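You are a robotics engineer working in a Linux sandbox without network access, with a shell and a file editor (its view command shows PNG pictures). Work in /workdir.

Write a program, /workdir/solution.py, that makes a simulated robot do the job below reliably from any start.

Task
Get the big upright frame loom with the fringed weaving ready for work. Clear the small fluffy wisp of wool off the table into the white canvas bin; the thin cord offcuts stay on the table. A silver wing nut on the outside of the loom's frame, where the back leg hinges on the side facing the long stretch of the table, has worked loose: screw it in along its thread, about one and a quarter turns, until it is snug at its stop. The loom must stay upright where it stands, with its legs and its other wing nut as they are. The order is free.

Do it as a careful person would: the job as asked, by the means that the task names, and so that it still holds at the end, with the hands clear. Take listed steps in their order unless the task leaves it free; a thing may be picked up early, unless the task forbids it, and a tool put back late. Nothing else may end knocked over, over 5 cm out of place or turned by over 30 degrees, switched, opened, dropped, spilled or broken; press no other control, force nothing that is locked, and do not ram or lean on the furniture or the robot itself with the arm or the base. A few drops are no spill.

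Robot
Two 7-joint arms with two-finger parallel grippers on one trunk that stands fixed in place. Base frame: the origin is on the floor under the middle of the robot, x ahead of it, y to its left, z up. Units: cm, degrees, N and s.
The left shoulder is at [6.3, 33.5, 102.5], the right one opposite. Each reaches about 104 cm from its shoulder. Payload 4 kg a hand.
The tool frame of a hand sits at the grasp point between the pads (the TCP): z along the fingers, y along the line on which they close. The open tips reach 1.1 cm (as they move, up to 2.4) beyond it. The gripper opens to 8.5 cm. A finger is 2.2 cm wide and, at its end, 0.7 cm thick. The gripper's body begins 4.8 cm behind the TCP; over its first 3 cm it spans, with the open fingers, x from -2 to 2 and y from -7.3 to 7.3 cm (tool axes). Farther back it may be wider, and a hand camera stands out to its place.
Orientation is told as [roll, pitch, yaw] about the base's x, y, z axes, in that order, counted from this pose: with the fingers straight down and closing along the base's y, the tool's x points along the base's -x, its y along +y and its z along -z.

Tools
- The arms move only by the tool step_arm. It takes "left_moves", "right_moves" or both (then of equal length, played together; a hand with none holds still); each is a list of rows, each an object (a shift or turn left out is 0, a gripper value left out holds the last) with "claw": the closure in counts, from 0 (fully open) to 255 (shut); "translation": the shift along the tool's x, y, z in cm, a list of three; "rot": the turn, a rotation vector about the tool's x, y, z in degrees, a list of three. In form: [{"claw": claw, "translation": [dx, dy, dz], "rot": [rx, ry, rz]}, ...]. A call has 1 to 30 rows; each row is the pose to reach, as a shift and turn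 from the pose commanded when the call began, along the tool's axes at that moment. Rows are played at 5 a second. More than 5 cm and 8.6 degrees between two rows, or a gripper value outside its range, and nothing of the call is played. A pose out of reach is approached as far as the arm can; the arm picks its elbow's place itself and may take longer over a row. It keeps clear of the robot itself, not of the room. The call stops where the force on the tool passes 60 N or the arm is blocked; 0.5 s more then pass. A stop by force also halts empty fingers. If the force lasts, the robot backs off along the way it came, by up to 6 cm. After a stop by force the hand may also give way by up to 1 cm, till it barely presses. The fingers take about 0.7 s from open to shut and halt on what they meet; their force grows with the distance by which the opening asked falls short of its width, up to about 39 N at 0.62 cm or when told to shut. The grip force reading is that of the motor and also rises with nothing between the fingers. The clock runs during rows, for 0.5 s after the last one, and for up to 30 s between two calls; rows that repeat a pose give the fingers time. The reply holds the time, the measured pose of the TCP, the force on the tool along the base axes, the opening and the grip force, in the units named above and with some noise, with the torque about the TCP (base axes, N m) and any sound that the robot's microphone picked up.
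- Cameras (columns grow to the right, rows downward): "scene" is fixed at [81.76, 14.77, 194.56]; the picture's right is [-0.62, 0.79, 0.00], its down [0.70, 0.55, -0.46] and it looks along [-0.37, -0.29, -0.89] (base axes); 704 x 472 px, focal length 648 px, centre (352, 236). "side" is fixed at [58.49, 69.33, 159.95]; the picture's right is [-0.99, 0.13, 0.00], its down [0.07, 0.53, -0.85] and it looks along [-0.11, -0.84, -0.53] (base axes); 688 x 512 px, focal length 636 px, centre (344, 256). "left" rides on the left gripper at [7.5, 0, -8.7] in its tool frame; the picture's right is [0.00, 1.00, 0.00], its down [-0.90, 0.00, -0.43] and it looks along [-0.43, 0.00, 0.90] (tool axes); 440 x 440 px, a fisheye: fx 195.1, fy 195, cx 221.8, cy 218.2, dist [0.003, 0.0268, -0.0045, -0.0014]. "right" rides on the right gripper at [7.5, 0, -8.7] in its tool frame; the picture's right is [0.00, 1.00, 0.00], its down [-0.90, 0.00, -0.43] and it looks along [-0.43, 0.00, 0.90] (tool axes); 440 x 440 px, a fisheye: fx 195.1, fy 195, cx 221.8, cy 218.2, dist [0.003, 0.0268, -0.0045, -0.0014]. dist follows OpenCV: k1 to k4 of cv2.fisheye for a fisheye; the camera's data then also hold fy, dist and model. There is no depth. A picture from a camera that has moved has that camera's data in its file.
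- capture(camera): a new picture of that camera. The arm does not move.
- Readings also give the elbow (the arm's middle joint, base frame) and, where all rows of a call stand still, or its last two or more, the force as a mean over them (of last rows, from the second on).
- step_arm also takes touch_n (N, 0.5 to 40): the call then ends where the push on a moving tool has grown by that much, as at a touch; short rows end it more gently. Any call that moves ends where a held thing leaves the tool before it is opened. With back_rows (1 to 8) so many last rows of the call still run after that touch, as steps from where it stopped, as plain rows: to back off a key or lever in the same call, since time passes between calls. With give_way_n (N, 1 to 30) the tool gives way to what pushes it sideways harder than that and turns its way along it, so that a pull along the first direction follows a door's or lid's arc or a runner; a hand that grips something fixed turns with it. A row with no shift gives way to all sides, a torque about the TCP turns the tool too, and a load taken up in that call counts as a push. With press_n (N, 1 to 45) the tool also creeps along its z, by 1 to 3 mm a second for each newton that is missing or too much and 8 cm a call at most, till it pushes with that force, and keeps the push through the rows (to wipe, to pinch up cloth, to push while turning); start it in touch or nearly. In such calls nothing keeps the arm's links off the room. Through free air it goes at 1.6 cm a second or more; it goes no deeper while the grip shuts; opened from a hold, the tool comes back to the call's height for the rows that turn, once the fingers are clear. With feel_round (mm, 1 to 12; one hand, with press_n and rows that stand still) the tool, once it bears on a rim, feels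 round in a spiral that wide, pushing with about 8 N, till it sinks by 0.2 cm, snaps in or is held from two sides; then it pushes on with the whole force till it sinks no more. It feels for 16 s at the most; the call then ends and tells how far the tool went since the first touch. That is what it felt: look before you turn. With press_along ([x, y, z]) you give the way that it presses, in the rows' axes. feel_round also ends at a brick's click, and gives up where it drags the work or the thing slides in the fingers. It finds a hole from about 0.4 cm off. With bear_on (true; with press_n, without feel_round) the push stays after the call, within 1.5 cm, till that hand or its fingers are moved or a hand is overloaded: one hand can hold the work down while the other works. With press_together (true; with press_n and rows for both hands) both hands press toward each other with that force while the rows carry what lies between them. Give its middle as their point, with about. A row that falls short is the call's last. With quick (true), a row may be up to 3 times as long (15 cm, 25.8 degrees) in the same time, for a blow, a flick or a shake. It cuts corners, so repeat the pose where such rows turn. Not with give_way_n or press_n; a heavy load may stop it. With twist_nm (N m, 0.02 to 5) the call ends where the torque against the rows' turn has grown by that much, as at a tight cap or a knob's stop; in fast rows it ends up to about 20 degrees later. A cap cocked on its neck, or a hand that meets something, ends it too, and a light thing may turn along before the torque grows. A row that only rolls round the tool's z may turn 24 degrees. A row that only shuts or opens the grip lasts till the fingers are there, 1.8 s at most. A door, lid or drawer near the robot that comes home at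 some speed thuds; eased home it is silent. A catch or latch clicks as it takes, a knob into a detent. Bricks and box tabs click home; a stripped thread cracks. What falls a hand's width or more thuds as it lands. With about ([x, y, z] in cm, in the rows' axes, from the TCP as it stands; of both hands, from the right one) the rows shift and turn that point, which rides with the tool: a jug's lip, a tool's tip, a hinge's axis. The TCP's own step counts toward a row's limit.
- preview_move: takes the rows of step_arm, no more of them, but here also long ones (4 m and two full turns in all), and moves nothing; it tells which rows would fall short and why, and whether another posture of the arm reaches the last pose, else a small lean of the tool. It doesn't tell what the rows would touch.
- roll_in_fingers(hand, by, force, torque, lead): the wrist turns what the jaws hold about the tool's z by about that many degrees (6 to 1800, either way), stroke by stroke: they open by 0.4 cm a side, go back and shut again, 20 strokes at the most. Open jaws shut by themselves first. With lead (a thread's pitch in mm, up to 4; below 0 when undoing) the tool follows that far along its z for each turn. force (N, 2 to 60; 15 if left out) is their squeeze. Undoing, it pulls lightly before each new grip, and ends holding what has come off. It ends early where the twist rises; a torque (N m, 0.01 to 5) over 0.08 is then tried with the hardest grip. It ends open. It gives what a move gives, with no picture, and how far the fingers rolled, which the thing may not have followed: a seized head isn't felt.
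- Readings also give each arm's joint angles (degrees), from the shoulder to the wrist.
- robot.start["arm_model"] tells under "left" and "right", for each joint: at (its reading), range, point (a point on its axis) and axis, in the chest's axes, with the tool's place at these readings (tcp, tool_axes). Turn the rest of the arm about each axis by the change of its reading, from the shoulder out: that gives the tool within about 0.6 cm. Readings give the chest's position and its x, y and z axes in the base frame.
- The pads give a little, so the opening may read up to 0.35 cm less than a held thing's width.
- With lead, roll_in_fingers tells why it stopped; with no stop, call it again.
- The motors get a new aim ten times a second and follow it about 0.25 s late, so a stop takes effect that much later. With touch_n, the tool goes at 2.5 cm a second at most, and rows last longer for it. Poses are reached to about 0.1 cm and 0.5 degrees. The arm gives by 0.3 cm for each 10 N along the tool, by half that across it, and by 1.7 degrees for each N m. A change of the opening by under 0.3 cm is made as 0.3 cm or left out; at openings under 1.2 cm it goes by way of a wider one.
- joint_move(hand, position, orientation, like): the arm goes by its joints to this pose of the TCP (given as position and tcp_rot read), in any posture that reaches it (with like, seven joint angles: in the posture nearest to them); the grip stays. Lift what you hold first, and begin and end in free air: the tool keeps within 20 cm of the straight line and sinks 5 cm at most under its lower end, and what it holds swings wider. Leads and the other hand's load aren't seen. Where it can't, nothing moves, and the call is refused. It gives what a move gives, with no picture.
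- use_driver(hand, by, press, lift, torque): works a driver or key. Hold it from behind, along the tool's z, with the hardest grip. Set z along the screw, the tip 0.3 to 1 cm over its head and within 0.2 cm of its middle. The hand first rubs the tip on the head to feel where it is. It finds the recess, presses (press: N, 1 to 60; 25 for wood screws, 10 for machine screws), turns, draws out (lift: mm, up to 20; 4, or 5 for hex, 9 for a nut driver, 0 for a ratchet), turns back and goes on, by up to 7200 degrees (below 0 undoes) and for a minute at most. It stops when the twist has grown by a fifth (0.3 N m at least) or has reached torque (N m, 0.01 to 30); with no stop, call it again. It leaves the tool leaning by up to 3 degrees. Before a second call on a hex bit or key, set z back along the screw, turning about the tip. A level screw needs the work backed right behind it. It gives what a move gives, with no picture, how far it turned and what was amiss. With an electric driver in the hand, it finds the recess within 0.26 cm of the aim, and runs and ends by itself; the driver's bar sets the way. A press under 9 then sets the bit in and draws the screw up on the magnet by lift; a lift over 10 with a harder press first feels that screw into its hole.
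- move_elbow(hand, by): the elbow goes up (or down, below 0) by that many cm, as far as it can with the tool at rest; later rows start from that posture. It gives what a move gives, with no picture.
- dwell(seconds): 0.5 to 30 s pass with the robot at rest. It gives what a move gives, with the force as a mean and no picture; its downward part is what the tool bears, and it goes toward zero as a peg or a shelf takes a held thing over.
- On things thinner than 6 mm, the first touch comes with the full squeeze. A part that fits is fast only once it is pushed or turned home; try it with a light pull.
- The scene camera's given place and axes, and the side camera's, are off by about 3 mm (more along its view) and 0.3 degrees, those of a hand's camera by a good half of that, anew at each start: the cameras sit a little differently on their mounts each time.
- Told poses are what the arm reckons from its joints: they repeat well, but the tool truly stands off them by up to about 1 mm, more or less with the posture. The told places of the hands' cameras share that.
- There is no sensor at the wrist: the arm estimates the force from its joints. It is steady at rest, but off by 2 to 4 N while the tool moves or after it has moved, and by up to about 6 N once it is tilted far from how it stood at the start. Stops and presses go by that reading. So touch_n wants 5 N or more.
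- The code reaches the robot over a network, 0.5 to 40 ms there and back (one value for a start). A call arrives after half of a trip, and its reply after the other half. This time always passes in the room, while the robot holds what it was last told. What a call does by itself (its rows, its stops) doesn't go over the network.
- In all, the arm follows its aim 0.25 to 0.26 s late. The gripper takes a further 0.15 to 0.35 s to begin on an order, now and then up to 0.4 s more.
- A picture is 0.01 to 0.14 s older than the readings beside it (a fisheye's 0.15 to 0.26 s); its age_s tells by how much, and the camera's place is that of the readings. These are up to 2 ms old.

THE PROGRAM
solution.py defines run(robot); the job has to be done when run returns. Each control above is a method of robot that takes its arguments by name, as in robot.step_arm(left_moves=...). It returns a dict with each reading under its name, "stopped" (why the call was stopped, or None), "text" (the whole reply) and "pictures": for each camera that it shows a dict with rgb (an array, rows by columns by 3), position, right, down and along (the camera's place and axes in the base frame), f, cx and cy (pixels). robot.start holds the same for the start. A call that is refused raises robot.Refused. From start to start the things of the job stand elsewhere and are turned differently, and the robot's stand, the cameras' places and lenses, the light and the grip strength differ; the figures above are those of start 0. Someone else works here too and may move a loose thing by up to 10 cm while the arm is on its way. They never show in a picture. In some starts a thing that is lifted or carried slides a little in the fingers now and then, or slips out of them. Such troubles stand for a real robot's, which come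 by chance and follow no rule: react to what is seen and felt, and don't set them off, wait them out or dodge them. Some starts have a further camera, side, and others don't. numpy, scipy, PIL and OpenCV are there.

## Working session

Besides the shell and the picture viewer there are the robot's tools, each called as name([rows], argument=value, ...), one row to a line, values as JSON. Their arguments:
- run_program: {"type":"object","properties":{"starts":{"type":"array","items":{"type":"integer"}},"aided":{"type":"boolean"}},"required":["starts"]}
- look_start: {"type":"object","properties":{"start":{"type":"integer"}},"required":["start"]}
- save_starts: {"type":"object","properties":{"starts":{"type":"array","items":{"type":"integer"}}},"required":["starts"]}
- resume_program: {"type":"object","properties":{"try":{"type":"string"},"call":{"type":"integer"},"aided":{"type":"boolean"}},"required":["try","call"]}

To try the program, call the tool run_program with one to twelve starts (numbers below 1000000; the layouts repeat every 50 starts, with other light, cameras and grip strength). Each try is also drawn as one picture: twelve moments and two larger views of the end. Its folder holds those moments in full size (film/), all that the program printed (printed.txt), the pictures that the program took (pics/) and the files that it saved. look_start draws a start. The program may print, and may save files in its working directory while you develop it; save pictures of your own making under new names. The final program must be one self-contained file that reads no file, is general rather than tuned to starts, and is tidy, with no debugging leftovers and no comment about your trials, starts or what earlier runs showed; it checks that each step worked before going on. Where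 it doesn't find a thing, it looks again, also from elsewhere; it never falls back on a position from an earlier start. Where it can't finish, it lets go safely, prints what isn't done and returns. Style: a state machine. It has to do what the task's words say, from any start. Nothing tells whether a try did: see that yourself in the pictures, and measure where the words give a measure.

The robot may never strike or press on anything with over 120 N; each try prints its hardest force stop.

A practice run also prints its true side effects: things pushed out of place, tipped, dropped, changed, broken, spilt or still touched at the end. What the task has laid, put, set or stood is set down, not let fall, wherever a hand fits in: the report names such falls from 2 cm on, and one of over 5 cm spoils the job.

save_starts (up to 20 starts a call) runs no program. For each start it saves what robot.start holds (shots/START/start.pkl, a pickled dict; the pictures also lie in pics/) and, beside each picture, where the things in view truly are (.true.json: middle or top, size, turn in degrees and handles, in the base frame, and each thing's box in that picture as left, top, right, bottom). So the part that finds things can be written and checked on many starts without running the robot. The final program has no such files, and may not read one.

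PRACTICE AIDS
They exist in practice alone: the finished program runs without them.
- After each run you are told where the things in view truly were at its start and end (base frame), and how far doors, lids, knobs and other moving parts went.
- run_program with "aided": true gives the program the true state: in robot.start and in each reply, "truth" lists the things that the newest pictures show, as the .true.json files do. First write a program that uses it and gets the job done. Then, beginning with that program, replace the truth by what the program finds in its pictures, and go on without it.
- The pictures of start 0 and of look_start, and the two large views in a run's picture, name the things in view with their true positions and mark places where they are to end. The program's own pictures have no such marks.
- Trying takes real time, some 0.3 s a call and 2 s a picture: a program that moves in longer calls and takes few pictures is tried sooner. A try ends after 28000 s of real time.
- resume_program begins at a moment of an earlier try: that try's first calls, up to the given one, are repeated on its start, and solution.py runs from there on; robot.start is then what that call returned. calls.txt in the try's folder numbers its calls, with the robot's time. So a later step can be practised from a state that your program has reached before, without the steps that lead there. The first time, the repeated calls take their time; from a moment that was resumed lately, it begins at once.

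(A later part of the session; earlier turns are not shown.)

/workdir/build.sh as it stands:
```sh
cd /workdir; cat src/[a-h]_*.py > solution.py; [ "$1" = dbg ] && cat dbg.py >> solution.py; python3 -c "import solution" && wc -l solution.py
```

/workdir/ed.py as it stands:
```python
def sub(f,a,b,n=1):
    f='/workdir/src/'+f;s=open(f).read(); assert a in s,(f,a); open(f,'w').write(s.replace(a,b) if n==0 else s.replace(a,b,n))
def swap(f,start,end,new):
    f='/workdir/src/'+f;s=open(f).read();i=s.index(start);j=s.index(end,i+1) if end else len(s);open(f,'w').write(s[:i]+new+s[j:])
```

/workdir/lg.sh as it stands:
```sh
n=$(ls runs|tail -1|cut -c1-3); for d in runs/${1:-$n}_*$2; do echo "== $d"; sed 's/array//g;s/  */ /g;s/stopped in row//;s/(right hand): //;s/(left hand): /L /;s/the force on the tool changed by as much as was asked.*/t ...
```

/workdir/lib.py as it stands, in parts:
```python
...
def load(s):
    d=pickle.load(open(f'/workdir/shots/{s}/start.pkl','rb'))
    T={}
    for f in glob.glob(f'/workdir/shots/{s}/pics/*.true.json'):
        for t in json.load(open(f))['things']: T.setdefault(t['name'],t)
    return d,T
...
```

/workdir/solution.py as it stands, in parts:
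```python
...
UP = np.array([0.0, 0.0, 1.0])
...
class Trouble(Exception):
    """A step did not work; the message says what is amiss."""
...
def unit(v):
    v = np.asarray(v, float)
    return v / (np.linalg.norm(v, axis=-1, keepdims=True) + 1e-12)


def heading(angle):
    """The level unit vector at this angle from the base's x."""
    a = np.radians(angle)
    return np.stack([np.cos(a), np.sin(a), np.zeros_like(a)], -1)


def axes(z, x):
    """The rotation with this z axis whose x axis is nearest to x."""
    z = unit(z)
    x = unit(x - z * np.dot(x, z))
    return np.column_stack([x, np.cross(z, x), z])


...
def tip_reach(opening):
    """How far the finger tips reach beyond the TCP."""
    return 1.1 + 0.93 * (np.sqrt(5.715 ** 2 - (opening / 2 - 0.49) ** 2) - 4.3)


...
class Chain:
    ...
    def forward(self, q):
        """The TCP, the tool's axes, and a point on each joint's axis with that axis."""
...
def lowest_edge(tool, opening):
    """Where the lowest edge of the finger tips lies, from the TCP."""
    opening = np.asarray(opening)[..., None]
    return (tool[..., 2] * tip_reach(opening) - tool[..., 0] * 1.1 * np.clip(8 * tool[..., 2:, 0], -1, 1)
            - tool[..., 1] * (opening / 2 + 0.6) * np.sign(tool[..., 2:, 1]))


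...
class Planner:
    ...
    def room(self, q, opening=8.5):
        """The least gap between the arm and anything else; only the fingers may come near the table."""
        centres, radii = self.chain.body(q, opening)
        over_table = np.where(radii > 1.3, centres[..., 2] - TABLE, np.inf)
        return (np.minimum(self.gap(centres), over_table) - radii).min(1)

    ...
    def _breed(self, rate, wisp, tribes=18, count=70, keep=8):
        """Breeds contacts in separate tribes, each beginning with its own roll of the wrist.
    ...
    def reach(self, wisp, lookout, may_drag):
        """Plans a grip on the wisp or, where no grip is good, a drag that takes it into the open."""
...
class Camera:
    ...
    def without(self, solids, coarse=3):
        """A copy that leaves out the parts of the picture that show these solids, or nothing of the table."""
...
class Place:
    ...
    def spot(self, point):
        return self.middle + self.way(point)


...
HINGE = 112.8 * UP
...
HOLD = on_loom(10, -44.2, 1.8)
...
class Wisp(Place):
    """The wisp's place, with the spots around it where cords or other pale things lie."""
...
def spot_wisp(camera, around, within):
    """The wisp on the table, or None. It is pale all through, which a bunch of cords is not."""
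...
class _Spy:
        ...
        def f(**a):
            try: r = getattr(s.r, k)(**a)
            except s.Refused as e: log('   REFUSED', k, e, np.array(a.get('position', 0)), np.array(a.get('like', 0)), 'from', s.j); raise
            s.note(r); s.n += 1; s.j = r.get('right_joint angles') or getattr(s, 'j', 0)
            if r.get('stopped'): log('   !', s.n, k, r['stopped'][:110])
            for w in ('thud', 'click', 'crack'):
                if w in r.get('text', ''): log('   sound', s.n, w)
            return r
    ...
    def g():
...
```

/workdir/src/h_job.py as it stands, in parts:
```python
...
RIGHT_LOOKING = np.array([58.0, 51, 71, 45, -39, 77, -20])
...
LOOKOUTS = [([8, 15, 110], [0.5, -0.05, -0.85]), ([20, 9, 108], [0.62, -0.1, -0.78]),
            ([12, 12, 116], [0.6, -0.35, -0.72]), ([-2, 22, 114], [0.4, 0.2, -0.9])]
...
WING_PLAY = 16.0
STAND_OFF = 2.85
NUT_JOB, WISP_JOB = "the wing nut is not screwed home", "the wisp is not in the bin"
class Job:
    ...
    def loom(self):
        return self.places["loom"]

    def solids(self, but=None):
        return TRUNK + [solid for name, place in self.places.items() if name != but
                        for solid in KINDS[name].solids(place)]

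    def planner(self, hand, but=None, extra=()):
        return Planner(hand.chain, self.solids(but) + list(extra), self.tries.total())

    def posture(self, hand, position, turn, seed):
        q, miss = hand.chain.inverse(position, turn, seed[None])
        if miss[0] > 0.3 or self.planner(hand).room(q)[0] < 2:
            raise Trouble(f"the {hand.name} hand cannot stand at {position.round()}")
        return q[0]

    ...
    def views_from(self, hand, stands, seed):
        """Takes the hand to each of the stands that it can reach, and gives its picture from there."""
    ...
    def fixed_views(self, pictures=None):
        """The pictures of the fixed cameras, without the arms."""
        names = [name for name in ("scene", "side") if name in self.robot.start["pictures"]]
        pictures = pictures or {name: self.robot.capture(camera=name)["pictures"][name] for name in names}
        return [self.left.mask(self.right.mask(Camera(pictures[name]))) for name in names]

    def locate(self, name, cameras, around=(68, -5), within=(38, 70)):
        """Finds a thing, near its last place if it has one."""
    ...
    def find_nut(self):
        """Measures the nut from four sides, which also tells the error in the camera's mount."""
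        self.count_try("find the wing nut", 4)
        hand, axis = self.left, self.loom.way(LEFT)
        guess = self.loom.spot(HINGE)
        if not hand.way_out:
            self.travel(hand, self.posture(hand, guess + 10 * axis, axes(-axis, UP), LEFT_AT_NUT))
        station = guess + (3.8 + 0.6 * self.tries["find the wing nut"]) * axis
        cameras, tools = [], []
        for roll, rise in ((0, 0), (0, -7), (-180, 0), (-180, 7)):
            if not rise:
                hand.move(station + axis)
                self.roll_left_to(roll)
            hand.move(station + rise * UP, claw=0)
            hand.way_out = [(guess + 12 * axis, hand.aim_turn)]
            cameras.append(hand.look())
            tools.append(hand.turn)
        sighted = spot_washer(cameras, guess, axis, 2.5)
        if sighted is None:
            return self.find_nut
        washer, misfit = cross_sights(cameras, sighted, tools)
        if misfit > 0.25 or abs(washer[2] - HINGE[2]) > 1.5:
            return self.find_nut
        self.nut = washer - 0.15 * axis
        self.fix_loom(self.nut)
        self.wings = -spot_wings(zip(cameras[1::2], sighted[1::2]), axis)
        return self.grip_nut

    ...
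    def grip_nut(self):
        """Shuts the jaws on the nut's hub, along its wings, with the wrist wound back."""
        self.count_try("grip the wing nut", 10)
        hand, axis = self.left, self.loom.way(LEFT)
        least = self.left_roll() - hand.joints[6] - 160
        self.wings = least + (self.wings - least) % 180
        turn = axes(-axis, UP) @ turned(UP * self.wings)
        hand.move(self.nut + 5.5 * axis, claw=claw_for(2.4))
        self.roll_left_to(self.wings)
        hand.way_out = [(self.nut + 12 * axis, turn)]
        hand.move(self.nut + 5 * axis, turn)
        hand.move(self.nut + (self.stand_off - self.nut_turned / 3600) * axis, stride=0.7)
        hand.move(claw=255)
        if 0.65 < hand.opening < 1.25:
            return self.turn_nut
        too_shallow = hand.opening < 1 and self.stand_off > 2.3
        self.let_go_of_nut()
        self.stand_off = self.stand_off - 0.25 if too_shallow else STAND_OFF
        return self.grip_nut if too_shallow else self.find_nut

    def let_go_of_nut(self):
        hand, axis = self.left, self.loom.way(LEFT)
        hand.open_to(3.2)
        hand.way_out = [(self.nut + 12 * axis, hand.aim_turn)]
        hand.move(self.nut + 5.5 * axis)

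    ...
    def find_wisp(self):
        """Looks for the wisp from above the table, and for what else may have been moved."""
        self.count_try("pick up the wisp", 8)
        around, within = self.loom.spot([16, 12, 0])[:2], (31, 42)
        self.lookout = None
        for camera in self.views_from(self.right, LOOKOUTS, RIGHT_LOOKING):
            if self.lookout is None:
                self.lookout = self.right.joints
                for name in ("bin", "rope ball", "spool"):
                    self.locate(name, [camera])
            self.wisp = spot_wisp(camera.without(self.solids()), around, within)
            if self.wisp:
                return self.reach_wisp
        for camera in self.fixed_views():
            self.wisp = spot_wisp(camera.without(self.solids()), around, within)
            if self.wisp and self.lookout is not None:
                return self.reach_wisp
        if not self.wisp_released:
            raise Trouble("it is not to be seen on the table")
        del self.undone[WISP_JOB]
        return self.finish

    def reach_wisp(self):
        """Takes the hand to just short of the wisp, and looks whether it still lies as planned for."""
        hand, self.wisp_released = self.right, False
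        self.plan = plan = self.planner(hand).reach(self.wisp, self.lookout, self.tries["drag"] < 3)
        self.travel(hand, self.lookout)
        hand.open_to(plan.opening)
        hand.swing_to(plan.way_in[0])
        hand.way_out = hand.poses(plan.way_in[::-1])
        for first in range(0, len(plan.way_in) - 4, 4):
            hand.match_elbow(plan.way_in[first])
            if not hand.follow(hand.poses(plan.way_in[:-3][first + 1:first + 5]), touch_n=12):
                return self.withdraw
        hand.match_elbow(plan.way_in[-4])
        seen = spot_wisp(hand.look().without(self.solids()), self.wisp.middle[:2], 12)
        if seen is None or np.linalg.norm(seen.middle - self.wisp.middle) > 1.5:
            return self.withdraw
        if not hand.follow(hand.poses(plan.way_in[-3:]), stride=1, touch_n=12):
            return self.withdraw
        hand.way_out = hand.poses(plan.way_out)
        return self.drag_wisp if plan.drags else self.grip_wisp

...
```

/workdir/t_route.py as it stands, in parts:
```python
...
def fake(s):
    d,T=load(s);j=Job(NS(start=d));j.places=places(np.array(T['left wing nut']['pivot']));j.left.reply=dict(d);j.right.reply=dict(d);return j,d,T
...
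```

```bash
cd /workdir; sed -i 's/(finish|leave_loom|check_wisp)/(finish|leave_loom|check_wisp|survey|look_around|steady)/' lg.sh; bash lg.sh
```

```text
== runs/024_start10
find_nut #32 t48 cpu3 [ 56.3 -14.7 112.9] wg -154 turned 0 true 450.0
grip_nut #37 t54 w0.95 so 2.85 at [ 56.2 -11.8 112.9]
turn_nut #45 t65 wg 14 turned 168 true 285.5
grip_nut #52 t76 w3.20 so 2.85 at [ 56.3 -9.1 112.9]
find_nut #68 t94 [ 56.2 -14.3 112.9] wg -172 turned 168 true 285.3
grip_nut #73 t100 w0.88 so 2.85 at [ 56.1 -11.6 112.8]
turn_nut #81 t110 wg -3 turned 337 true 122.7
grip_nut #86 t119 w0.88 so 2.85 at [ 56.2 -11.6 112.8]
turn_nut #109 t141 wg -58 turned 462 true -0.1
check_nut #112 t144 wg -88 turned 432 true -0.0
find_wisp #134 t188 cpu4 [ 82.1 -19.9] 0 m0.96 lit0 true [81.6, -20.0, 76.1] -179.0 0
reach_wisp #142 t204 cpu3 w6.6 drag False room [1.6 2. 2.5 2.7 3.2 4.1] true [81.6, -20.0, 76.1] -179.0 0
grip_wisp #148 t213 at [ 78.8 -16.7 89.2] w1.76 true [78.8, -17.0, 87.7] 147.0 11
carry_wisp #155 t224 cpu3 at [ 51.2 17.6 107.1] w1.73 true [51.4, 17.2, 105.5] -74.0 16
 ! 157 step_arm  7 touch
 ! 159 step_arm  5 touch
set_down #162 t238 at [ 51. 17.5 107.1] w5.00 true [51.5, 16.9, 90.2] -77.0 0
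find_wisp #179 t261 cpu5 true [51.5, 16.9, 90.2] -77.0 0
== runs/024_start2
find_nut #32 t54 cpu3 [ 56.3 -19.1 112.8] wg -156 turned 0 true 450.0
grip_nut #39 t63 w3.20 so 2.60 at [ 56.3 -13.6 112.8]
grip_nut #44 t68 w0.85 so 2.60 at [ 56.3 -16.5 112.8]
turn_nut #52 t80 wg 13 turned 169 true 281.0
grip_nut #57 t88 w0.93 so 2.60 at [ 56.3 -16.6 112.8]
turn_nut #65 t100 wg 2 turned 338 true 110.6
grip_nut #70 t108 w0.95 so 2.60 at [ 56.3 -16.6 112.8]
turn_nut #92 t132 wg -59 turned 457 true -0.1
check_nut #95 t135 wg -66 turned 450 true -0.0
find_wisp #121 t194 cpu8 [ 77.5 -22.8] -7 m0.92 lit4 true [77.8, -23.0, 76.1] -5.0 0
reach_wisp #130 t210 cpu4 w6.4 drag False room [1.3 1.7 1.8 2.3 3.1 4.1] true [77.8, -23.0, 76.1] -5.0 0
withdraw #131 t211 
find_wisp #135 t216 [ 77.7 -22.9] -9 m0.97 lit0 true [77.8, -23.0, 76.1] -5.0 0
reach_wisp #145 t236 cpu4 w6.7 drag False room [1.4 1.7 1.6 1.8 2.6 3.5] true [77.8, -23.0, 76.1] -5.0 0
grip_wisp #151 t244 at [ 76. -19.9 91.5] w1.93 true [75.8, -20.3, 89.9] -29.0 18
carry_wisp #159 t258 cpu4 at [ 51.2 12.1 106.9] w1.88 true [51.5, 11.8, 105.2] 119.0 4
 ! 161 step_arm  12 touch
 ! 163 step_arm  7 touch
set_down #166 t274 at [ 51.1 12.2 106.8] w5.28 true [51.5, 11.8, 90.2] 119.0 0
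find_wisp #183 t297 cpu4 true [51.5, 11.8, 90.2] 119.0 0
== runs/024_start3
find_nut #32 t53 cpu3 [ 56.3 -19. 112.8] wg -156 turned 0 true 450.0
grip_nut #39 t61 w3.19 so 2.60 at [ 56.2 -13.5 112.8]
grip_nut #44 t66 w0.84 so 2.60 at [ 56.3 -16.4 112.8]
turn_nut #52 t76 wg 13 turned 169 true 286.3
grip_nut #57 t85 w0.84 so 2.60 at [ 56.3 -16.4 112.8]
turn_nut #65 t97 wg 2 turned 338 true 111.5
grip_nut #70 t105 w0.88 so 2.60 at [ 56.3 -16.5 112.8]
turn_nut #92 t129 wg -59 turned 457 true -0.0
check_nut #95 t132 wg -66 turned 450 true -0.0
find_wisp #127 t196 cpu9 [ 73.7 -13.9] 89 m0.71 lit10 true [73.1, -14.4, 76.1] 81.0 0
reach_wisp #136 t217 cpu4 w6.0 drag False room [1.3 1.2 1.1 2.5 3.7 4.6] true [73.1, -14.4, 76.1] 81.0 0
grip_wisp #141 t223 at [ 70.6 -12.1 89.1] w1.96 true [70.5, -13.2, 87.7] 66.0 12
carry_wisp #149 t238 cpu3 at [ 50.8 13. 106.8] w1.87 true [50.4, 13.9, 105.2] -53.0 9
 ! 151 step_arm  11 touch
 ! 153 step_arm  5 touch
set_down #156 t252 at [ 50.9 12.9 106.8] w5.32 true [50.5, 14.0, 90.2] -54.0 0
find_wisp #171 t270 cpu2 true [50.5, 14.0, 90.2] -54.0 0
== runs/024_start8
find_nut #32 t53 cpu3 [ 61.2 -19.4 112.9] wg -156 turned 0 true 450.0
grip_nut #37 t59 w0.87 so 2.85 at [ 61.2 -16.5 112.9]
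turn_nut #45 t72 wg 13 turned 169 true 280.1
grip_nut #50 t80 w0.96 so 2.85 at [ 61.2 -16.6 112.8]
turn_nut #58 t92 wg 2 turned 338 true 117.4
grip_nut #63 t101 w0.93 so 2.85 at [ 61.3 -16.6 112.9]
turn_nut #85 t124 wg -59 turned 457 true -0.1
check_nut #88 t127 wg -66 turned 450 true -0.0
find_wisp #113 t182 cpu7 [ 82.8 -23.6] 101 m0.94 lit0 true [82.8, -23.4, 76.1] -80.0 0
reach_wisp #121 t198 cpu4 w6.2 drag False room [1.5 1.7 1.6 1.8 1.9 2.9] true [82.8, -23.4, 76.1] -80.0 0
grip_wisp #127 t206 at [ 82.6 -19.6 89. ] w2.15 true [83.0, -20.3, 87.4] -58.0 12
carry_wisp #134 t217 cpu3 at [ 56.5 12.5 106.9] w2.12 true [56.5, 13.0, 105.2] 62.0 2
 ! 136 step_arm  13 touch
 ! 138 step_arm  5 touch
set_down #141 t232 at [ 56.4 12.4 106.9] w5.89 true [56.5, 13.0, 90.2] 63.0 0
find_wisp #157 t253 cpu2 true [56.5, 13.0, 90.2] 63.0 0
== runs/024_start9
find_nut #32 t54 cpu2 [ 56.2 -19.6 112.8] wg -152 turned 0 true 450.0
grip_nut #37 t59 w0.95 so 2.85 at [ 56.2 -16.8 112.8]
turn_nut #45 t71 wg 14 turned 166 true 285.3
grip_nut #52 t81 w3.19 so 2.85 at [ 56.2 -14.1 112.8]
find_nut #68 t99 [ 56.1 -19.6 112.8] wg -170 turned 166 true 285.0
grip_nut #73 t105 w0.95 so 2.85 at [ 56.2 -16.7 112.8]
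turn_nut #81 t116 wg -1 turned 335 true 120.3
grip_nut #88 t126 w3.25 so 2.85 at [ 56.1 -14.1 112.8]
find_nut #104 t145 [ 56. -19.6 112.8] wg -4 turned 335 true 120.0
grip_nut #109 t151 w0.95 so 2.85 at [ 56.1 -16.7 112.8]
turn_nut #132 t174 wg -59 turned 460 true -0.1
check_nut #135 t176 wg -66 turned 453 true -0.0
find_wisp #161 t233 cpu7 [ 82.6 -22.6] 151 m0.96 lit4 true [82.5, -23.0, 76.1] -27.0 0
reach_wisp #171 t252 cpu4 w6.4 drag False room [2.2 2.6 2.4 2.7 3.6 4.9] true [82.5, -23.0, 76.1] -27.0 0
grip_wisp #177 t260 at [ 81.9 -20.3 89.5] w2.04 true [82.6, -21.3, 88.1] -45.0 18
carry_wisp #185 t275 cpu4 at [ 51.3 12.9 107. ] w2.04 true [51.3, 13.5, 105.2] 104.0 9
 ! 187 step_arm  12 touch
 ! 189 step_arm  5 touch
set_down #192 t289 at [ 51.2 13. 107. ] w5.68 true [51.2, 13.5, 90.2] 94.0 0
find_wisp #207 t307 cpu2 true [51.2, 13.5, 90.2] 94.0 0
```

```bash
cd /workdir; python3 - <<'E'
from ed import *
sub('h_job.py','''        if misfit > 0.25 or abs(washer[2] - HINGE[2]) > 1.5:
            return self.find_nut
        self.nut = washer - 0.15 * axis
''','''        beyond_frame = (washer - self.hold) @ axis + HOLD[1]
        if misfit > 0.25 or abs(washer[2] - HINGE[2]) > 1.5 or abs(beyond_frame) > 1.2:
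            return self.find_nut
        self.nut = washer - beyond_frame * axis
''')
sub('h_job.py','STAND_OFF = 2.85','STAND_OFF = 2.75')
sub('h_job.py','(self.stand_off - self.nut_turned / 3600) * axis','self.stand_off * axis')
swap('h_job.py','        too_shallow = ','    def let_go_of_nut','''        self.stand_off += 0.2 if hand.opening > 1 else -0.2
        self.let_go_of_nut()
        if abs(self.stand_off - STAND_OFF) < 0.5:
            return self.grip_nut
        self.stand_off = STAND_OFF
        return self.find_nut

''')
sub('h_job.py','''        """Shuts the jaws on the nut's hub, along its wings, with the wrist wound back."""''','''        """Shuts the jaws on the nut's hub, along its wings, with the wrist wound back.

        A narrower grip has caught only the wings and a wider one the washer, so the depth is changed.
        """''')
swap('h_job.py','        self.lookout = None\n        for camera','    def reach_wisp','''        self.lookout, sightings = None, []
        for camera in self.views_from(self.right, LOOKOUTS, RIGHT_LOOKING):
            if self.lookout is None:
                self.lookout = self.right.joints
                for name in ("bin", "rope ball", "spool"):
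                    self.locate(name, [camera])
            sightings.append(spot_wisp(camera.without(self.solids()), around, within))
            if sightings[-1] and sightings[-1].match > 0.85:
                break
        else:
            sightings += [spot_wisp(camera.without(self.solids()), around, within) for camera in self.fixed_views()]
        self.wisp = max(filter(None, sightings), key=lambda wisp: wisp.match, default=None)
        if self.wisp and self.lookout is not None:
            return self.reach_wisp
        if not self.wisp_released:
            raise Trouble("it is not to be seen on the table")
        del self.undone[WISP_JOB]
        return self.finish

''')
sub('h_job.py','if seen is None or np.linalg','if seen and np.linalg')
E
cat > t_plan.py <<'E'
import sys,time
from t_route import *
import solution as S
def desc(ch,g,c,yaw):
    p,R=(x[0] for x in ch.forward(g.way_in[-1:])[:2]);pin=p+R[:,2]*(tip_reach(g.opening)-.9)
    return 'sl%.0f sk%.0f t%.0f sh%.1f'%(np.degrees(np.arcsin(abs(R[2,1]))),np.degrees(np.arcsin(abs(unit(R[:2,1])@heading(yaw)[:2]))),np.degrees(np.arccos(-R[2,2])),(pin-c)@heading(yaw))
def setup(s):
    j,d,T=fake(s);w=T['wisp of wool'];p,z=LOOKOUTS[0];lo=j.posture(j.right,j.loom.spot(p),axes(z,UP),RIGHT_LOOKING)
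    return j,Wisp(np.array(w['centre']),w['yaw'],1,np.zeros((0,3))),lo
if __name__=='__main__':
  for s in map(int,sys.argv[1:]):
    j,w,lo=setup(s);ch=j.right.chain
    try:
      for k in range(3):
        pl=j.planner(j.right);m=pl._breed(pl._rate_grips,w)[:,0].max();pl=j.planner(j.right)
        t=time.time();print('%2d'%s,(w.middle-j.loom.middle)[:2],'%.0f'%w.yaw,j.loom.middle[:2],'m%.1f'%m,end=' ');g=pl.reach(w,lo,True);f=lambda way,n:' '.join('%.1f'%x for x in pl.room(way,g.opening)[:n])
        print('n%d w%.1f'%(len(g.way_in),g.opening),f(g.way_in[::-1],5),desc(ch,g,w.middle,w.yaw),end=' ')
        if not g.drags: print(flush=True);break
        p,R=ch.forward(g.way_out[[0,4]])[:2];dd=np.diff(p+lowest_edge(R,[g.opening]*2),axis=0)[0];print('DRAG',f(g.way_out,8),dd);w.middle=w.middle+dd*.75
    except Trouble as e: print(s,e)
E
bash build.sh dbg;  export OMP_NUM_THREADS=1; python3 t_plan.py $(seq 0 19) > /tmp/1 & python3 t_plan.py $(seq 20 39) >/tmp/2; wait; cat /tmp/1 /tmp/2
```

```text
1324 solution.py
 0 [26. -6.] 70 [ 56. -24.] m1.0 n7 w7.2 3.2 3.7 3.8 4.0 4.5 sl4 sk41 t28 sh-0.3 
 1 [20. -8.] 49 [ 51. -19.] m0.8 n7 w7.4 2.6 2.4 2.3 2.2 2.8 sl1 sk46 t21 sh0.0 
 2 [21. -4.] -5 [ 56. -19.] m0.7 n7 w6.4 1.3 1.5 1.5 1.8 2.8 sl4 sk29 t18 sh0.2 
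 3 [17.  5.] 81 [ 56. -19.] m1.0 n7 w5.3 1.4 1.7 1.4 2.4 3.8 sl1 sk6 t3 sh-0.4 
 4 [27. -3.] 100 [ 61. -14.] m0.0 n7 w7.0 1.3 2.1 2.6 3.0 3.6 sl9 sk32 t38 sh-1.0 
 5 [38. 10.] -120 [ 56. -19.] m-6.5 n11 w8.4 -0.9 -0.0 0.6 1.4 2.1 sl9 sk48 t38 sh3.0 DRAG -0.9 -0.5 0.4 0.9 1.4 1.6 2.3 2.9 [ 5. -6.  0.]
 5 [41.  6.] -120 [ 56. -19.] m-2.7 n11 w8.2 1.1 1.5 2.1 2.8 3.7 sl11 sk63 t47 sh4.2 DRAG 1.1 1.0 1.6 1.5 2.0 2.7 3.2 3.5 [-2. -8.  0.]
 5 [40. -0.] -120 [ 56. -19.] m-1.3 n9 w8.4 0.8 1.2 1.6 2.3 3.3 sl6 sk68 t45 sh-0.0 
 6 [13. 11.] -85 [ 61. -19.] m1.4 n7 w6.2 3.2 3.7 3.9 4.2 4.5 sl2 sk29 t9 sh-0.1 
 7 [23. -2.] 91 [ 56. -19.] m0.8 n7 w6.4 1.5 1.6 1.3 1.8 2.5 sl2 sk23 t18 sh-0.7 
 8 [21. -4.] -80 [ 61. -19.] m0.8 n7 w6.3 1.4 1.6 1.7 1.7 2.3 sl1 sk28 t25 sh0.1 
 9 [26. -4.] -27 [ 56. -19.] m0.9 n7 w6.2 1.9 2.3 2.3 2.4 3.0 sl3 sk29 t24 sh0.1 
10 [25. -6.] -179 [ 56. -14.] m0.6 n7 w6.8 1.5 1.9 2.4 2.6 3.3 sl3 sk34 t33 sh0.1 
11 [16. -6.] -92 [ 56. -24.] m0.6 n9 w6.3 1.2 1.3 1.1 1.3 1.8 sl3 sk3 t18 sh0.9 
12 [17. -6.] -165 [ 56. -14.] m-2.3 n8 w7.6 1.4 1.5 1.2 1.5 1.9 sl9 sk87 t24 sh-4.4 DRAG 1.4 1.6 1.6 1.1 1.2 1.3 1.4 2.2 [-4. -7. -0.]
12 [ 14. -11.] -165 [ 56. -14.] m-1.2 n12 w8.3 0.5 0.8 1.0 1.3 1.9 sl12 sk50 t32 sh-0.5 
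13 [15. 10.] -63 [ 51. -14.] m1.4 n7 w5.9 3.2 3.8 3.9 4.1 4.7 sl1 sk21 t13 sh-0.1 
14 [24. -4.] -36 [ 56. -19.] m1.1 n7 w6.1 2.6 2.8 2.9 3.0 3.6 sl3 sk23 t24 sh0.2 
15 [19. -8.] -146 [ 51. -19.] m0.5 n8 w7.7 1.6 1.7 1.5 1.7 2.1 sl1 sk49 t18 sh0.2 
16 [27. -6.] -108 [ 56. -19.] m0.8 n7 w7.9 3.2 3.6 4.1 4.4 4.3 sl2 sk50 t34 sh0.3 
17 [21. -2.] 143 [ 61. -24.] m0.7 n8 w5.5 1.1 1.4 1.2 1.7 2.1 sl3 sk6 t19 sh-0.7 
18 [20. -5.] 135 [ 56. -19.] m0.9 n7 w6.0 1.7 2.0 2.0 2.0 2.2 sl3 sk16 t20 sh-0.6 
19 [17. -9.] 7 [ 61. -14.] m-2.2 19 the arm finds no way to the wisp
20 [14.  6.] -87 [ 61. -14.] m1.1 n9 w6.1 2.4 2.7 3.0 3.0 2.9 sl3 sk26 t20 sh-0.0 
21 [39.  8.] 42 [ 56. -24.] m-3.9 n10 w8.4 0.3 1.0 1.8 2.4 3.3 sl8 sk33 t39 sh-0.9 DRAG 0.3 0.5 1.2 1.4 1.3 2.3 3.0 3.6 [ 2. -7.  0.]
21 [40.  2.] 42 [ 56. -24.] m-0.4 n10 w7.3 0.5 1.0 1.5 2.4 3.1 sl2 sk42 t40 sh0.1 
22 [29. -2.] -158 [ 56. -14.] m-1.1 n7 w8.4 1.2 1.5 1.6 2.2 3.2 sl8 sk73 t29 sh0.0 
23 [39.  8.] -147 [ 61. -19.] m-7.4 n8 w8.1 -1.7 -1.1 -0.2 0.9 1.9 sl8 sk29 t53 sh0.9 DRAG -1.7 -1.4 -0.8 -0.0 0.5 0.6 1.0 1.9 [ 2. -8.  0.]
23 [40.  2.] -147 [ 61. -19.] m-3.5 n8 w8.4 0.4 0.6 0.6 1.5 2.0 sl59 sk51 t59 sh0.0 DRAG 0.4 0.5 1.0 1.5 2.0 2.3 2.3 3.4 [-4. -7.  0.]
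23 [37. -3.] -147 [ 61. -19.] m-1.0 n7 w8.2 0.7 1.1 1.5 2.4 2.7 sl7 sk58 t51 sh0.2 
24 [27. -7.] 101 [ 56. -19.] m1.3 n7 w5.9 3.3 3.7 4.2 4.5 4.6 sl1 sk21 t35 sh-0.0 
25 [25. -5.] -142 [ 56. -19.] m-0.3 n7 w8.4 2.7 2.9 3.2 3.4 3.6 sl3 sk77 t26 sh-0.0 
26 [15. -9.] 104 [ 56. -19.] m0.2 n10 w7.6 0.9 1.2 1.3 1.8 2.0 sl4 sk28 t26 sh-1.1 
27 [ 18. -10.] -158 [ 51. -14.] m0.1 n9 w8.1 1.3 1.3 1.4 1.6 2.0 sl6 sk51 t27 sh0.4 
28 [22. -4.] -166 [ 56. -14.] m0.1 n8 w7.7 1.0 1.2 1.4 1.9 2.4 sl4 sk49 t22 sh0.1 
29 [14. 14.] 174 [ 56. -19.] m1.5 n7 w5.3 3.2 3.8 4.3 4.5 4.7 sl1 sk6 t16 sh0.1 
30 [26. -1.] -3 [ 56. -14.] m-0.8 n7 w8.2 1.2 1.2 1.5 2.1 3.4 sl10 sk60 t24 sh0.2 
31 [19. -6.] 148 [ 61. -24.] m0.3 n8 w7.7 1.2 1.6 1.6 1.9 3.0 sl2 sk37 t26 sh-1.3 
32 [20. -4.] -124 [ 61. -14.] m-2.0 n8 w6.0 1.2 0.9 0.5 0.9 2.0 sl9 sk72 t27 sh-2.8 DRAG 1.2 1.2 1.5 1.2 1.1 1.7 1.9 2.8 [-1. -8. -0.]
32 [19. -9.] -124 [ 61. -14.] m-0.9 n10 w8.2 0.6 0.9 1.1 1.5 1.8 sl12 sk41 t32 sh-1.1 
33 [ 22. -10.] 7 [ 61. -19.] m-0.3 n7 w8.4 1.1 1.3 1.9 2.3 3.0 sl9 sk49 t36 sh0.8 
34 [21. -5.] 83 [ 61. -24.] m0.7 n8 w6.9 1.6 1.9 1.9 1.8 2.2 sl0 sk36 t23 sh-0.2 
35 [16.  7.] 133 [ 56. -14.] m1.2 n7 w5.5 3.0 3.3 3.6 3.8 3.9 sl1 sk14 t22 sh0.9 
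36 [32. -2.] -49 [ 51. -24.] m1.1 n7 w5.6 2.4 2.6 2.4 2.7 3.4 sl3 sk12 t18 sh0.2 
37 [29. -4.] 113 [ 51. -14.] m1.0 n7 w5.7 2.2 2.6 2.7 2.9 3.5 sl4 sk16 t26 sh-0.2 
38 [22. -8.] 85 [ 51. -19.] m1.4 n7 w5.8 3.2 3.3 3.5 3.4 3.6 sl1 sk19 t23 sh-0.0 
39 [16. 13.] -55 [ 61. -14.] m1.2 n7 w5.5 2.9 3.2 3.3 3.5 3.6 sl5 sk11 t15 sh-0.1 
```

```bash
cd /workdir; cat runs/017_start5/log.txt runs/017_start23/log.txt | sed 's/array//g;s/  */ /g' | cut -c1-150; grep -h "side effects" runs/017*/printed.txt | head; python3 -c "
from lib import *
import glob,json
for f in sorted(glob.glob('runs/017_start23/pics/*.json'))[:0]: print(f)
"; ls runs/017_start23/film | head -3
```

```text
lookout [ 8. 15. 110.] F [ 0.2 0.1 -1.2] w 8.51 (([37.8, 10.1, 76.1]), -120.0, 0) 
plan m-6.5 room -0.9 w8.2 drag True sl9 sk48
down stopped in row 6 (right hand): the force on the to [38.2 6.1 81.3] F [ 1. -1.7 0.2] w 8.51 (([37.8, 10.1, 76.1]), -120.0, 0) 
dragged [42.5 0.2 79.5] F [-1.9 -1.8 -1.1] w 8.24 (([37.8, 10.2, 76.1]), -120.0, 0) 
lookout [ 8. 15. 110.] F [-0.3 -1.1 -0.4] w 8.24 (([37.8, 10.2, 76.1]), -120.0, 0) 
plan m-6.4 room -0.9 w8.4 drag True sl9 sk49
down stopped in row 5 (right hand): the force on the to [37.9 6. 81.6] F [ 0.5 -0.9 1.1] w 8.24 (([37.8, 10.2, 76.1]), -120.0, 0) 
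dragged [41.4 -0.7 78.9] F [-0.3 -0.8 -1.6] w 8.24 (([38. , 10.1, 76.1]), -123.0, 0) (([26.6, 10.6, 80.7]), -88.0, 0)
lookout [ 8. 14.9 110. ] F [-1.5 -0.2 -1.6] w 8.24 (([38. , 10.1, 76.1]), -123.0, 0) (([26.6, 10.6, 80.7]), -88.0, 0)
plan m-5.6 room -0.5 w8.3 drag True sl10 sk42
down stopped in row 6 (right hand): the force on the to [38.8 6.6 81.2] F [-0.3 -0.5 1.8] w 8.24 (([38. , 10.1, 76.1]), -123.0, 0) (([26.5, 10.8, 80.7
dragged [42.1 0. 79.4] F [-2.6 0.8 -0.8] w 8.24 (([38. , 10. , 76.1]), -123.0, 0) (([26.5, 10.7, 80.7]), -87.0, 0)
lookout [ 8. 15. 110.] F [ 0.8 -0.1 -1.4] w 8.24 (([38. , 10. , 76.1]), -123.0, 0) (([26.5, 10.7, 80.7]), -87.0, 0)
plan m-5.4 room -1.7 w8.3 drag False sl8 sk30
down stopped in row 3 (right hand): the force on the to [37.5 9.6 82.3] F [-0.9 1.3 0.4] w 8.24 (([38. , 10. , 76.1]), -123.0, 0) (([26.5, 10.7, 80.7]
shut [37.1 9.9 78.8] F [-2.8 4. 9.8] w 0.0 (([38.7, 9.7, 75.9]), -126.0, 9) (([24.1, 12.2, 80.7]), -104.0, 0)
out [30.5 6.4 94.9] F [-0.4 -1.2 -2.2] w 5.04 (([38.8, 9.8, 76.1]), -125.0, 0) (([23.5, 12.2, 80.7]), -100.0, 0)
lookout [ 8. 15. 110.] F [-1.8 -0.3 -1.8] w 5.04 (([38.8, 9.8, 76.1]), -125.0, 0) (([23.5, 12.2, 80.7]), -100.0, 0)
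plan m-0.7 room 0.6 w8.2 drag False sl8 sk34
down [38.8 9.1 77.5] F [-0.2 1.5 -0.8] w 8.16 (([38.8, 9.8, 76.1]), -125.0, 0) (([23.5, 12.2, 80.7]), -100.0, 0)
shut [38.1 8.9 78. ] F [-2.4 0.5 -1.5] w 2.27 (([39.1, 9.7, 76.1]), -133.0, 2) (([23.5, 12.2, 80.7]), -100.0, 0)
out [28.7 7.4 95.3] F [ 0.8 1.3 -1.6] w 2.27 (([30. , 7.5, 93.9]), -147.0, 14) (([23.5, 12.2, 80.7]), -100.0, 0)
touch stopped in row 10 (right hand): the force on the t [-4.3 32.8 94.2] F [-0.4 -0.4 -0.5] w 2.24 (([-4.4, 32.5, 92.1]), -63.0, 40) 
open [-4.3 32.8 94.5] F [ 0.7 -0.7 -3.5] w 6.08 (([-2.6, 31.7, 91. ]), -82.0, 90) 
up [ -4.4 32.8 104.9] F [-1.3 -0.5 -2.2] w 6.08 (([-2.6, 31.7, 91. ]), -82.0, 90) 
lookout [ 8. 15. 110.] F [2.3 0.8 0.3] w 8.51 (([38.7, 8.1, 76.1]), -147.0, 0) 
plan m-7.4 room -1.7 w8.2 drag True sl9 sk29
down stopped in row 7 (right hand): the force on the to [39.7 5.1 81.1] F [2.1 0.7 2.4] w 8.26 (([38.7, 8.1, 76.1]), -147.0, 0) (([27. , 11.1, 80.7]),
dragged [39.8 -3. 79.1] F [1.2 0.9 0.6] w 8.26 (([38.7, 8. , 76.1]), -148.0, 0) (([27. , 11.2, 80.7]), -89.0, 0)
lookout [ 8. 15. 110.] F [0.4 1.3 0.1] w 8.26 (([38.7, 8. , 76.1]), -148.0, 0) (([27. , 11.2, 80.7]), -89.0, 0)
plan m-6.4 room -1.1 w8.4 drag True sl53 sk78
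down [39.8 7.2 81.4] F [ 1. -0.4 7.2] w 8.26 (([38.9, 8.1, 76. ]), -148.0, 0) (([26.9, 11.2, 80.6]), -88.0, 1)
dragged [36.2 0.3 80.8] F [0.7 1.6 1.2] w 8.26 (([38.6, 7.6, 76.1]), -150.0, 0) (([27.7, 10.6, 80.6]), -118.0, 1)
lookout [ 8. 15. 110.] F [1.5 1. 0.9] w 8.26 (([38.6, 7.6, 76.1]), -150.0, 0) 
plan m-7.4 room -1.6 w7.6 drag True sl52 sk82
down stopped in row 6 (right hand): the force on the to [38.8 6.6 82.1] F [2.6 0.8 2.5] w 7.65 (([38.6, 7.6, 76.1]), -150.0, 0) (([27.6, 11.2, 80.6]),
dragged [35.1 1.1 80.6] F [ 0.6 -1.6 1.7] w 7.65 (([38.6, 7.6, 76.1]), -150.0, 0) (([28.1, 10.9, 80.6]), -130.0, 1)
lookout [ 8.1 15. 110. ] F [ 1.1 -0.4 -0.6] w 7.65 (([38.6, 7.6, 76.1]), -150.0, 0) (([28.1, 10.8, 80.7]), -131.0, 0)
plan m-7.5 room -2.8 w8.4 drag False sl9 sk28
down stopped in row 3 (right hand): the force on the to [36.4 5.9 82.4] F [0.8 1.1 1.6] w 8.45 (([38.6, 7.6, 76.1]), -150.0, 0) (([28.2, 10.8, 80.6]),
shut [35.8 5.6 79. ] F [ 2.7 -2.3 12.6] w 0.0 (([38.8, 7.8, 76.1]), -149.0, 1) (([27.4, 12.7, 80.1]), -135.0, 5)
out [33.3 5. 92.4] F [1.1 1.5 1.7] w 4.99 (([39.4, 8.7, 76.1]), -153.0, 0) (([25.4, 13.2, 80.7]), -124.0, 0)
lookout [ 8. 15. 109.9] F [1.6 1. 2.3] w 4.96 (([39.4, 8.7, 76.1]), -153.0, 0) (([25.4, 13.2, 80.7]), -124.0, 0)
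plan m-3.4 room -0.9 w7.7 drag False sl4 sk22
down [38.7 7.5 77.3] F [ 0.7 -0.7 1.4] w 7.74 (([39.4, 8.7, 76.1]), -153.0, 0) (([25. , 13.3, 80.8]), -129.0, 4)
shut [38. 7.5 77.7] F [ 0.7 -1.4 2.6] w 1.95 (([40.1, 7.6, 76.2]), -172.0, 6) (([24.7, 13.5, 80.8]), -133.0, 1)
out [33.6 6. 91. ] F [2.7 1.2 0.9] w 1.92 (([35.8, 5.3, 89.6]), 170.0, 3) (([24.7, 13.4, 80.7]), -133.0, 0)
touch stopped in row 3 (right hand): the force on the to [-4.1 27.4 95.4] F [1.2 0.1 1. ] w 1.92 (([-4.5, 27.4, 92.8]), -91.0, 55) (([20.7, 16.8, 80.9
open [-4.2 27.4 95.7] F [ 3.1 -0.2 1.3] w 5.38 (([-4.2, 25.1, 76.1]), -148.0, 0) (([20.7, 16.8, 80.9]), -141.0, 50)
up [-4.2 27.4 95.6] F [2.7 1. 1. ] w 5.41 (([-4.2, 25.1, 76.1]), -148.0, 0) (([20.7, 16.8, 80.9]), -141.0, 50)
00_0s.png
01_15s.png
02_38s.png
```

View /workdir/runs/017_start23/film.png

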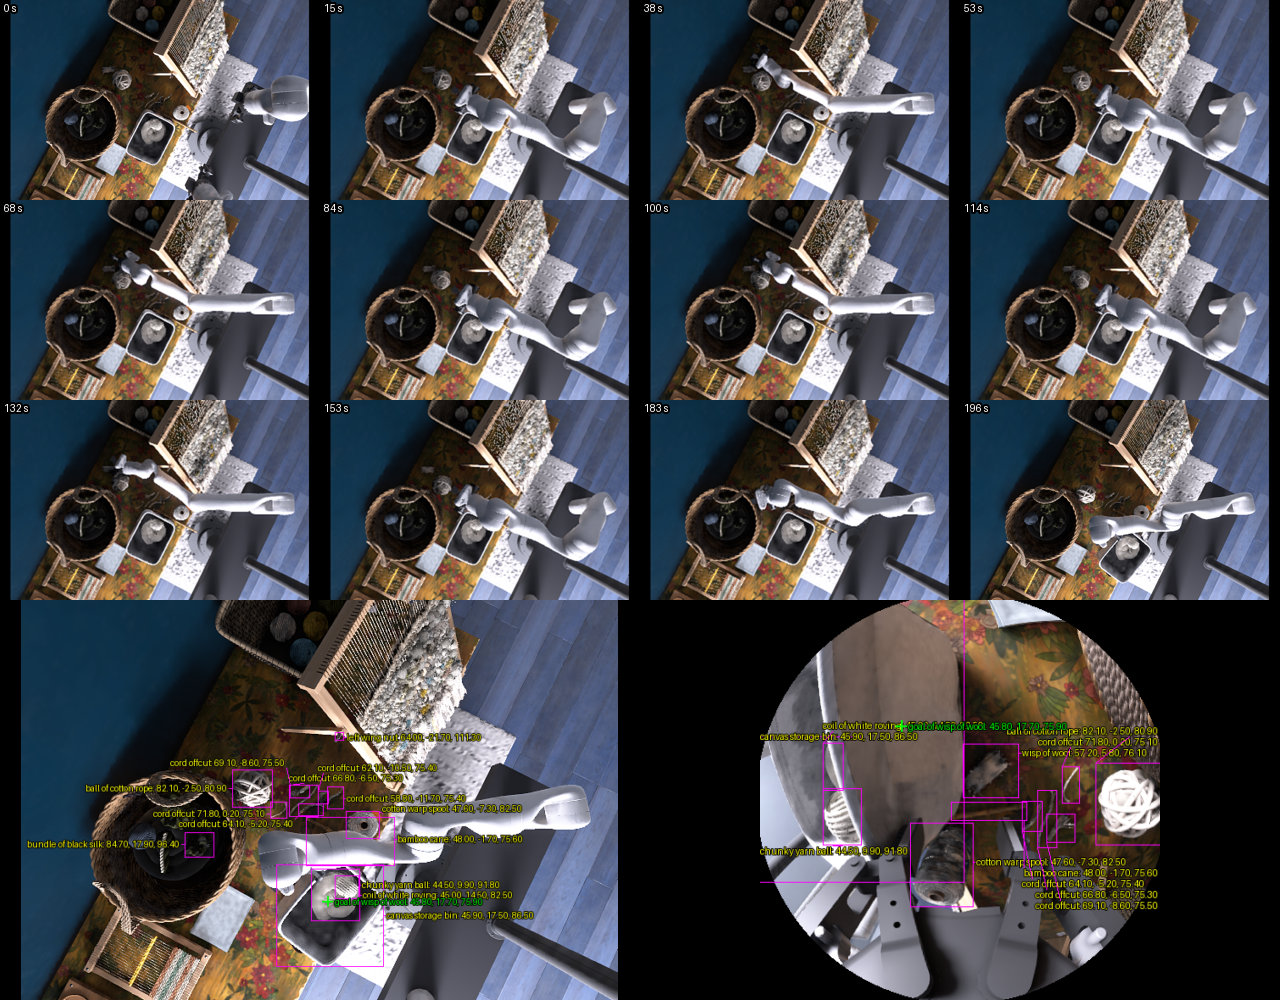

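```bash
cd /workdir; cat runs/017_start19/log.txt | sed 's/array//g;s/  */ /g' | cut -c1-150; python3 -c "
from lib import *
import numpy as np
for s in range(40):
    d,T=load(s)
    if 'ball of cotton rope' in T: print(s,T['ball of cotton rope']);break
print([k for k in T])
"; grep -n "ball" t_drag.py t_grasp.py | head -5
```

```text
lookout [ 8. 15. 110.] F [ 1.4 2. -0.1] w 8.51 (([16.6, -8.9, 76.1]), 7.0, 0) 
['wisp of wool', 'left wing nut', 'frame loom', 'chunky yarn ball', 'cotton fringe cord']
t_drag.py:23:        C,r=ch.balls(q,w);cl=np.minimum(clearance(S,C,r),((C[...,2]-r-75)[:,np.flatnonzero(r>1.3)]).min(1))
t_drag.py:34:        ch=Chain(d,h);x=plan(ch,c,np.radians(w['yaw']),S,sm,z0);C,r=ch.balls(x[None,6:],x[5])
t_grasp.py:23:        C,r=ch.balls(q,w);cl=np.minimum(clearance(S,C,r),((C[...,2]-r-75)[:,np.flatnonzero(r>1.3)]).min(1))
t_grasp.py:36:        ch=Chain(d,h);x=plan(ch,c,np.radians(w['yaw']),S);C,r=ch.balls(x[None,9:],x[6])
```

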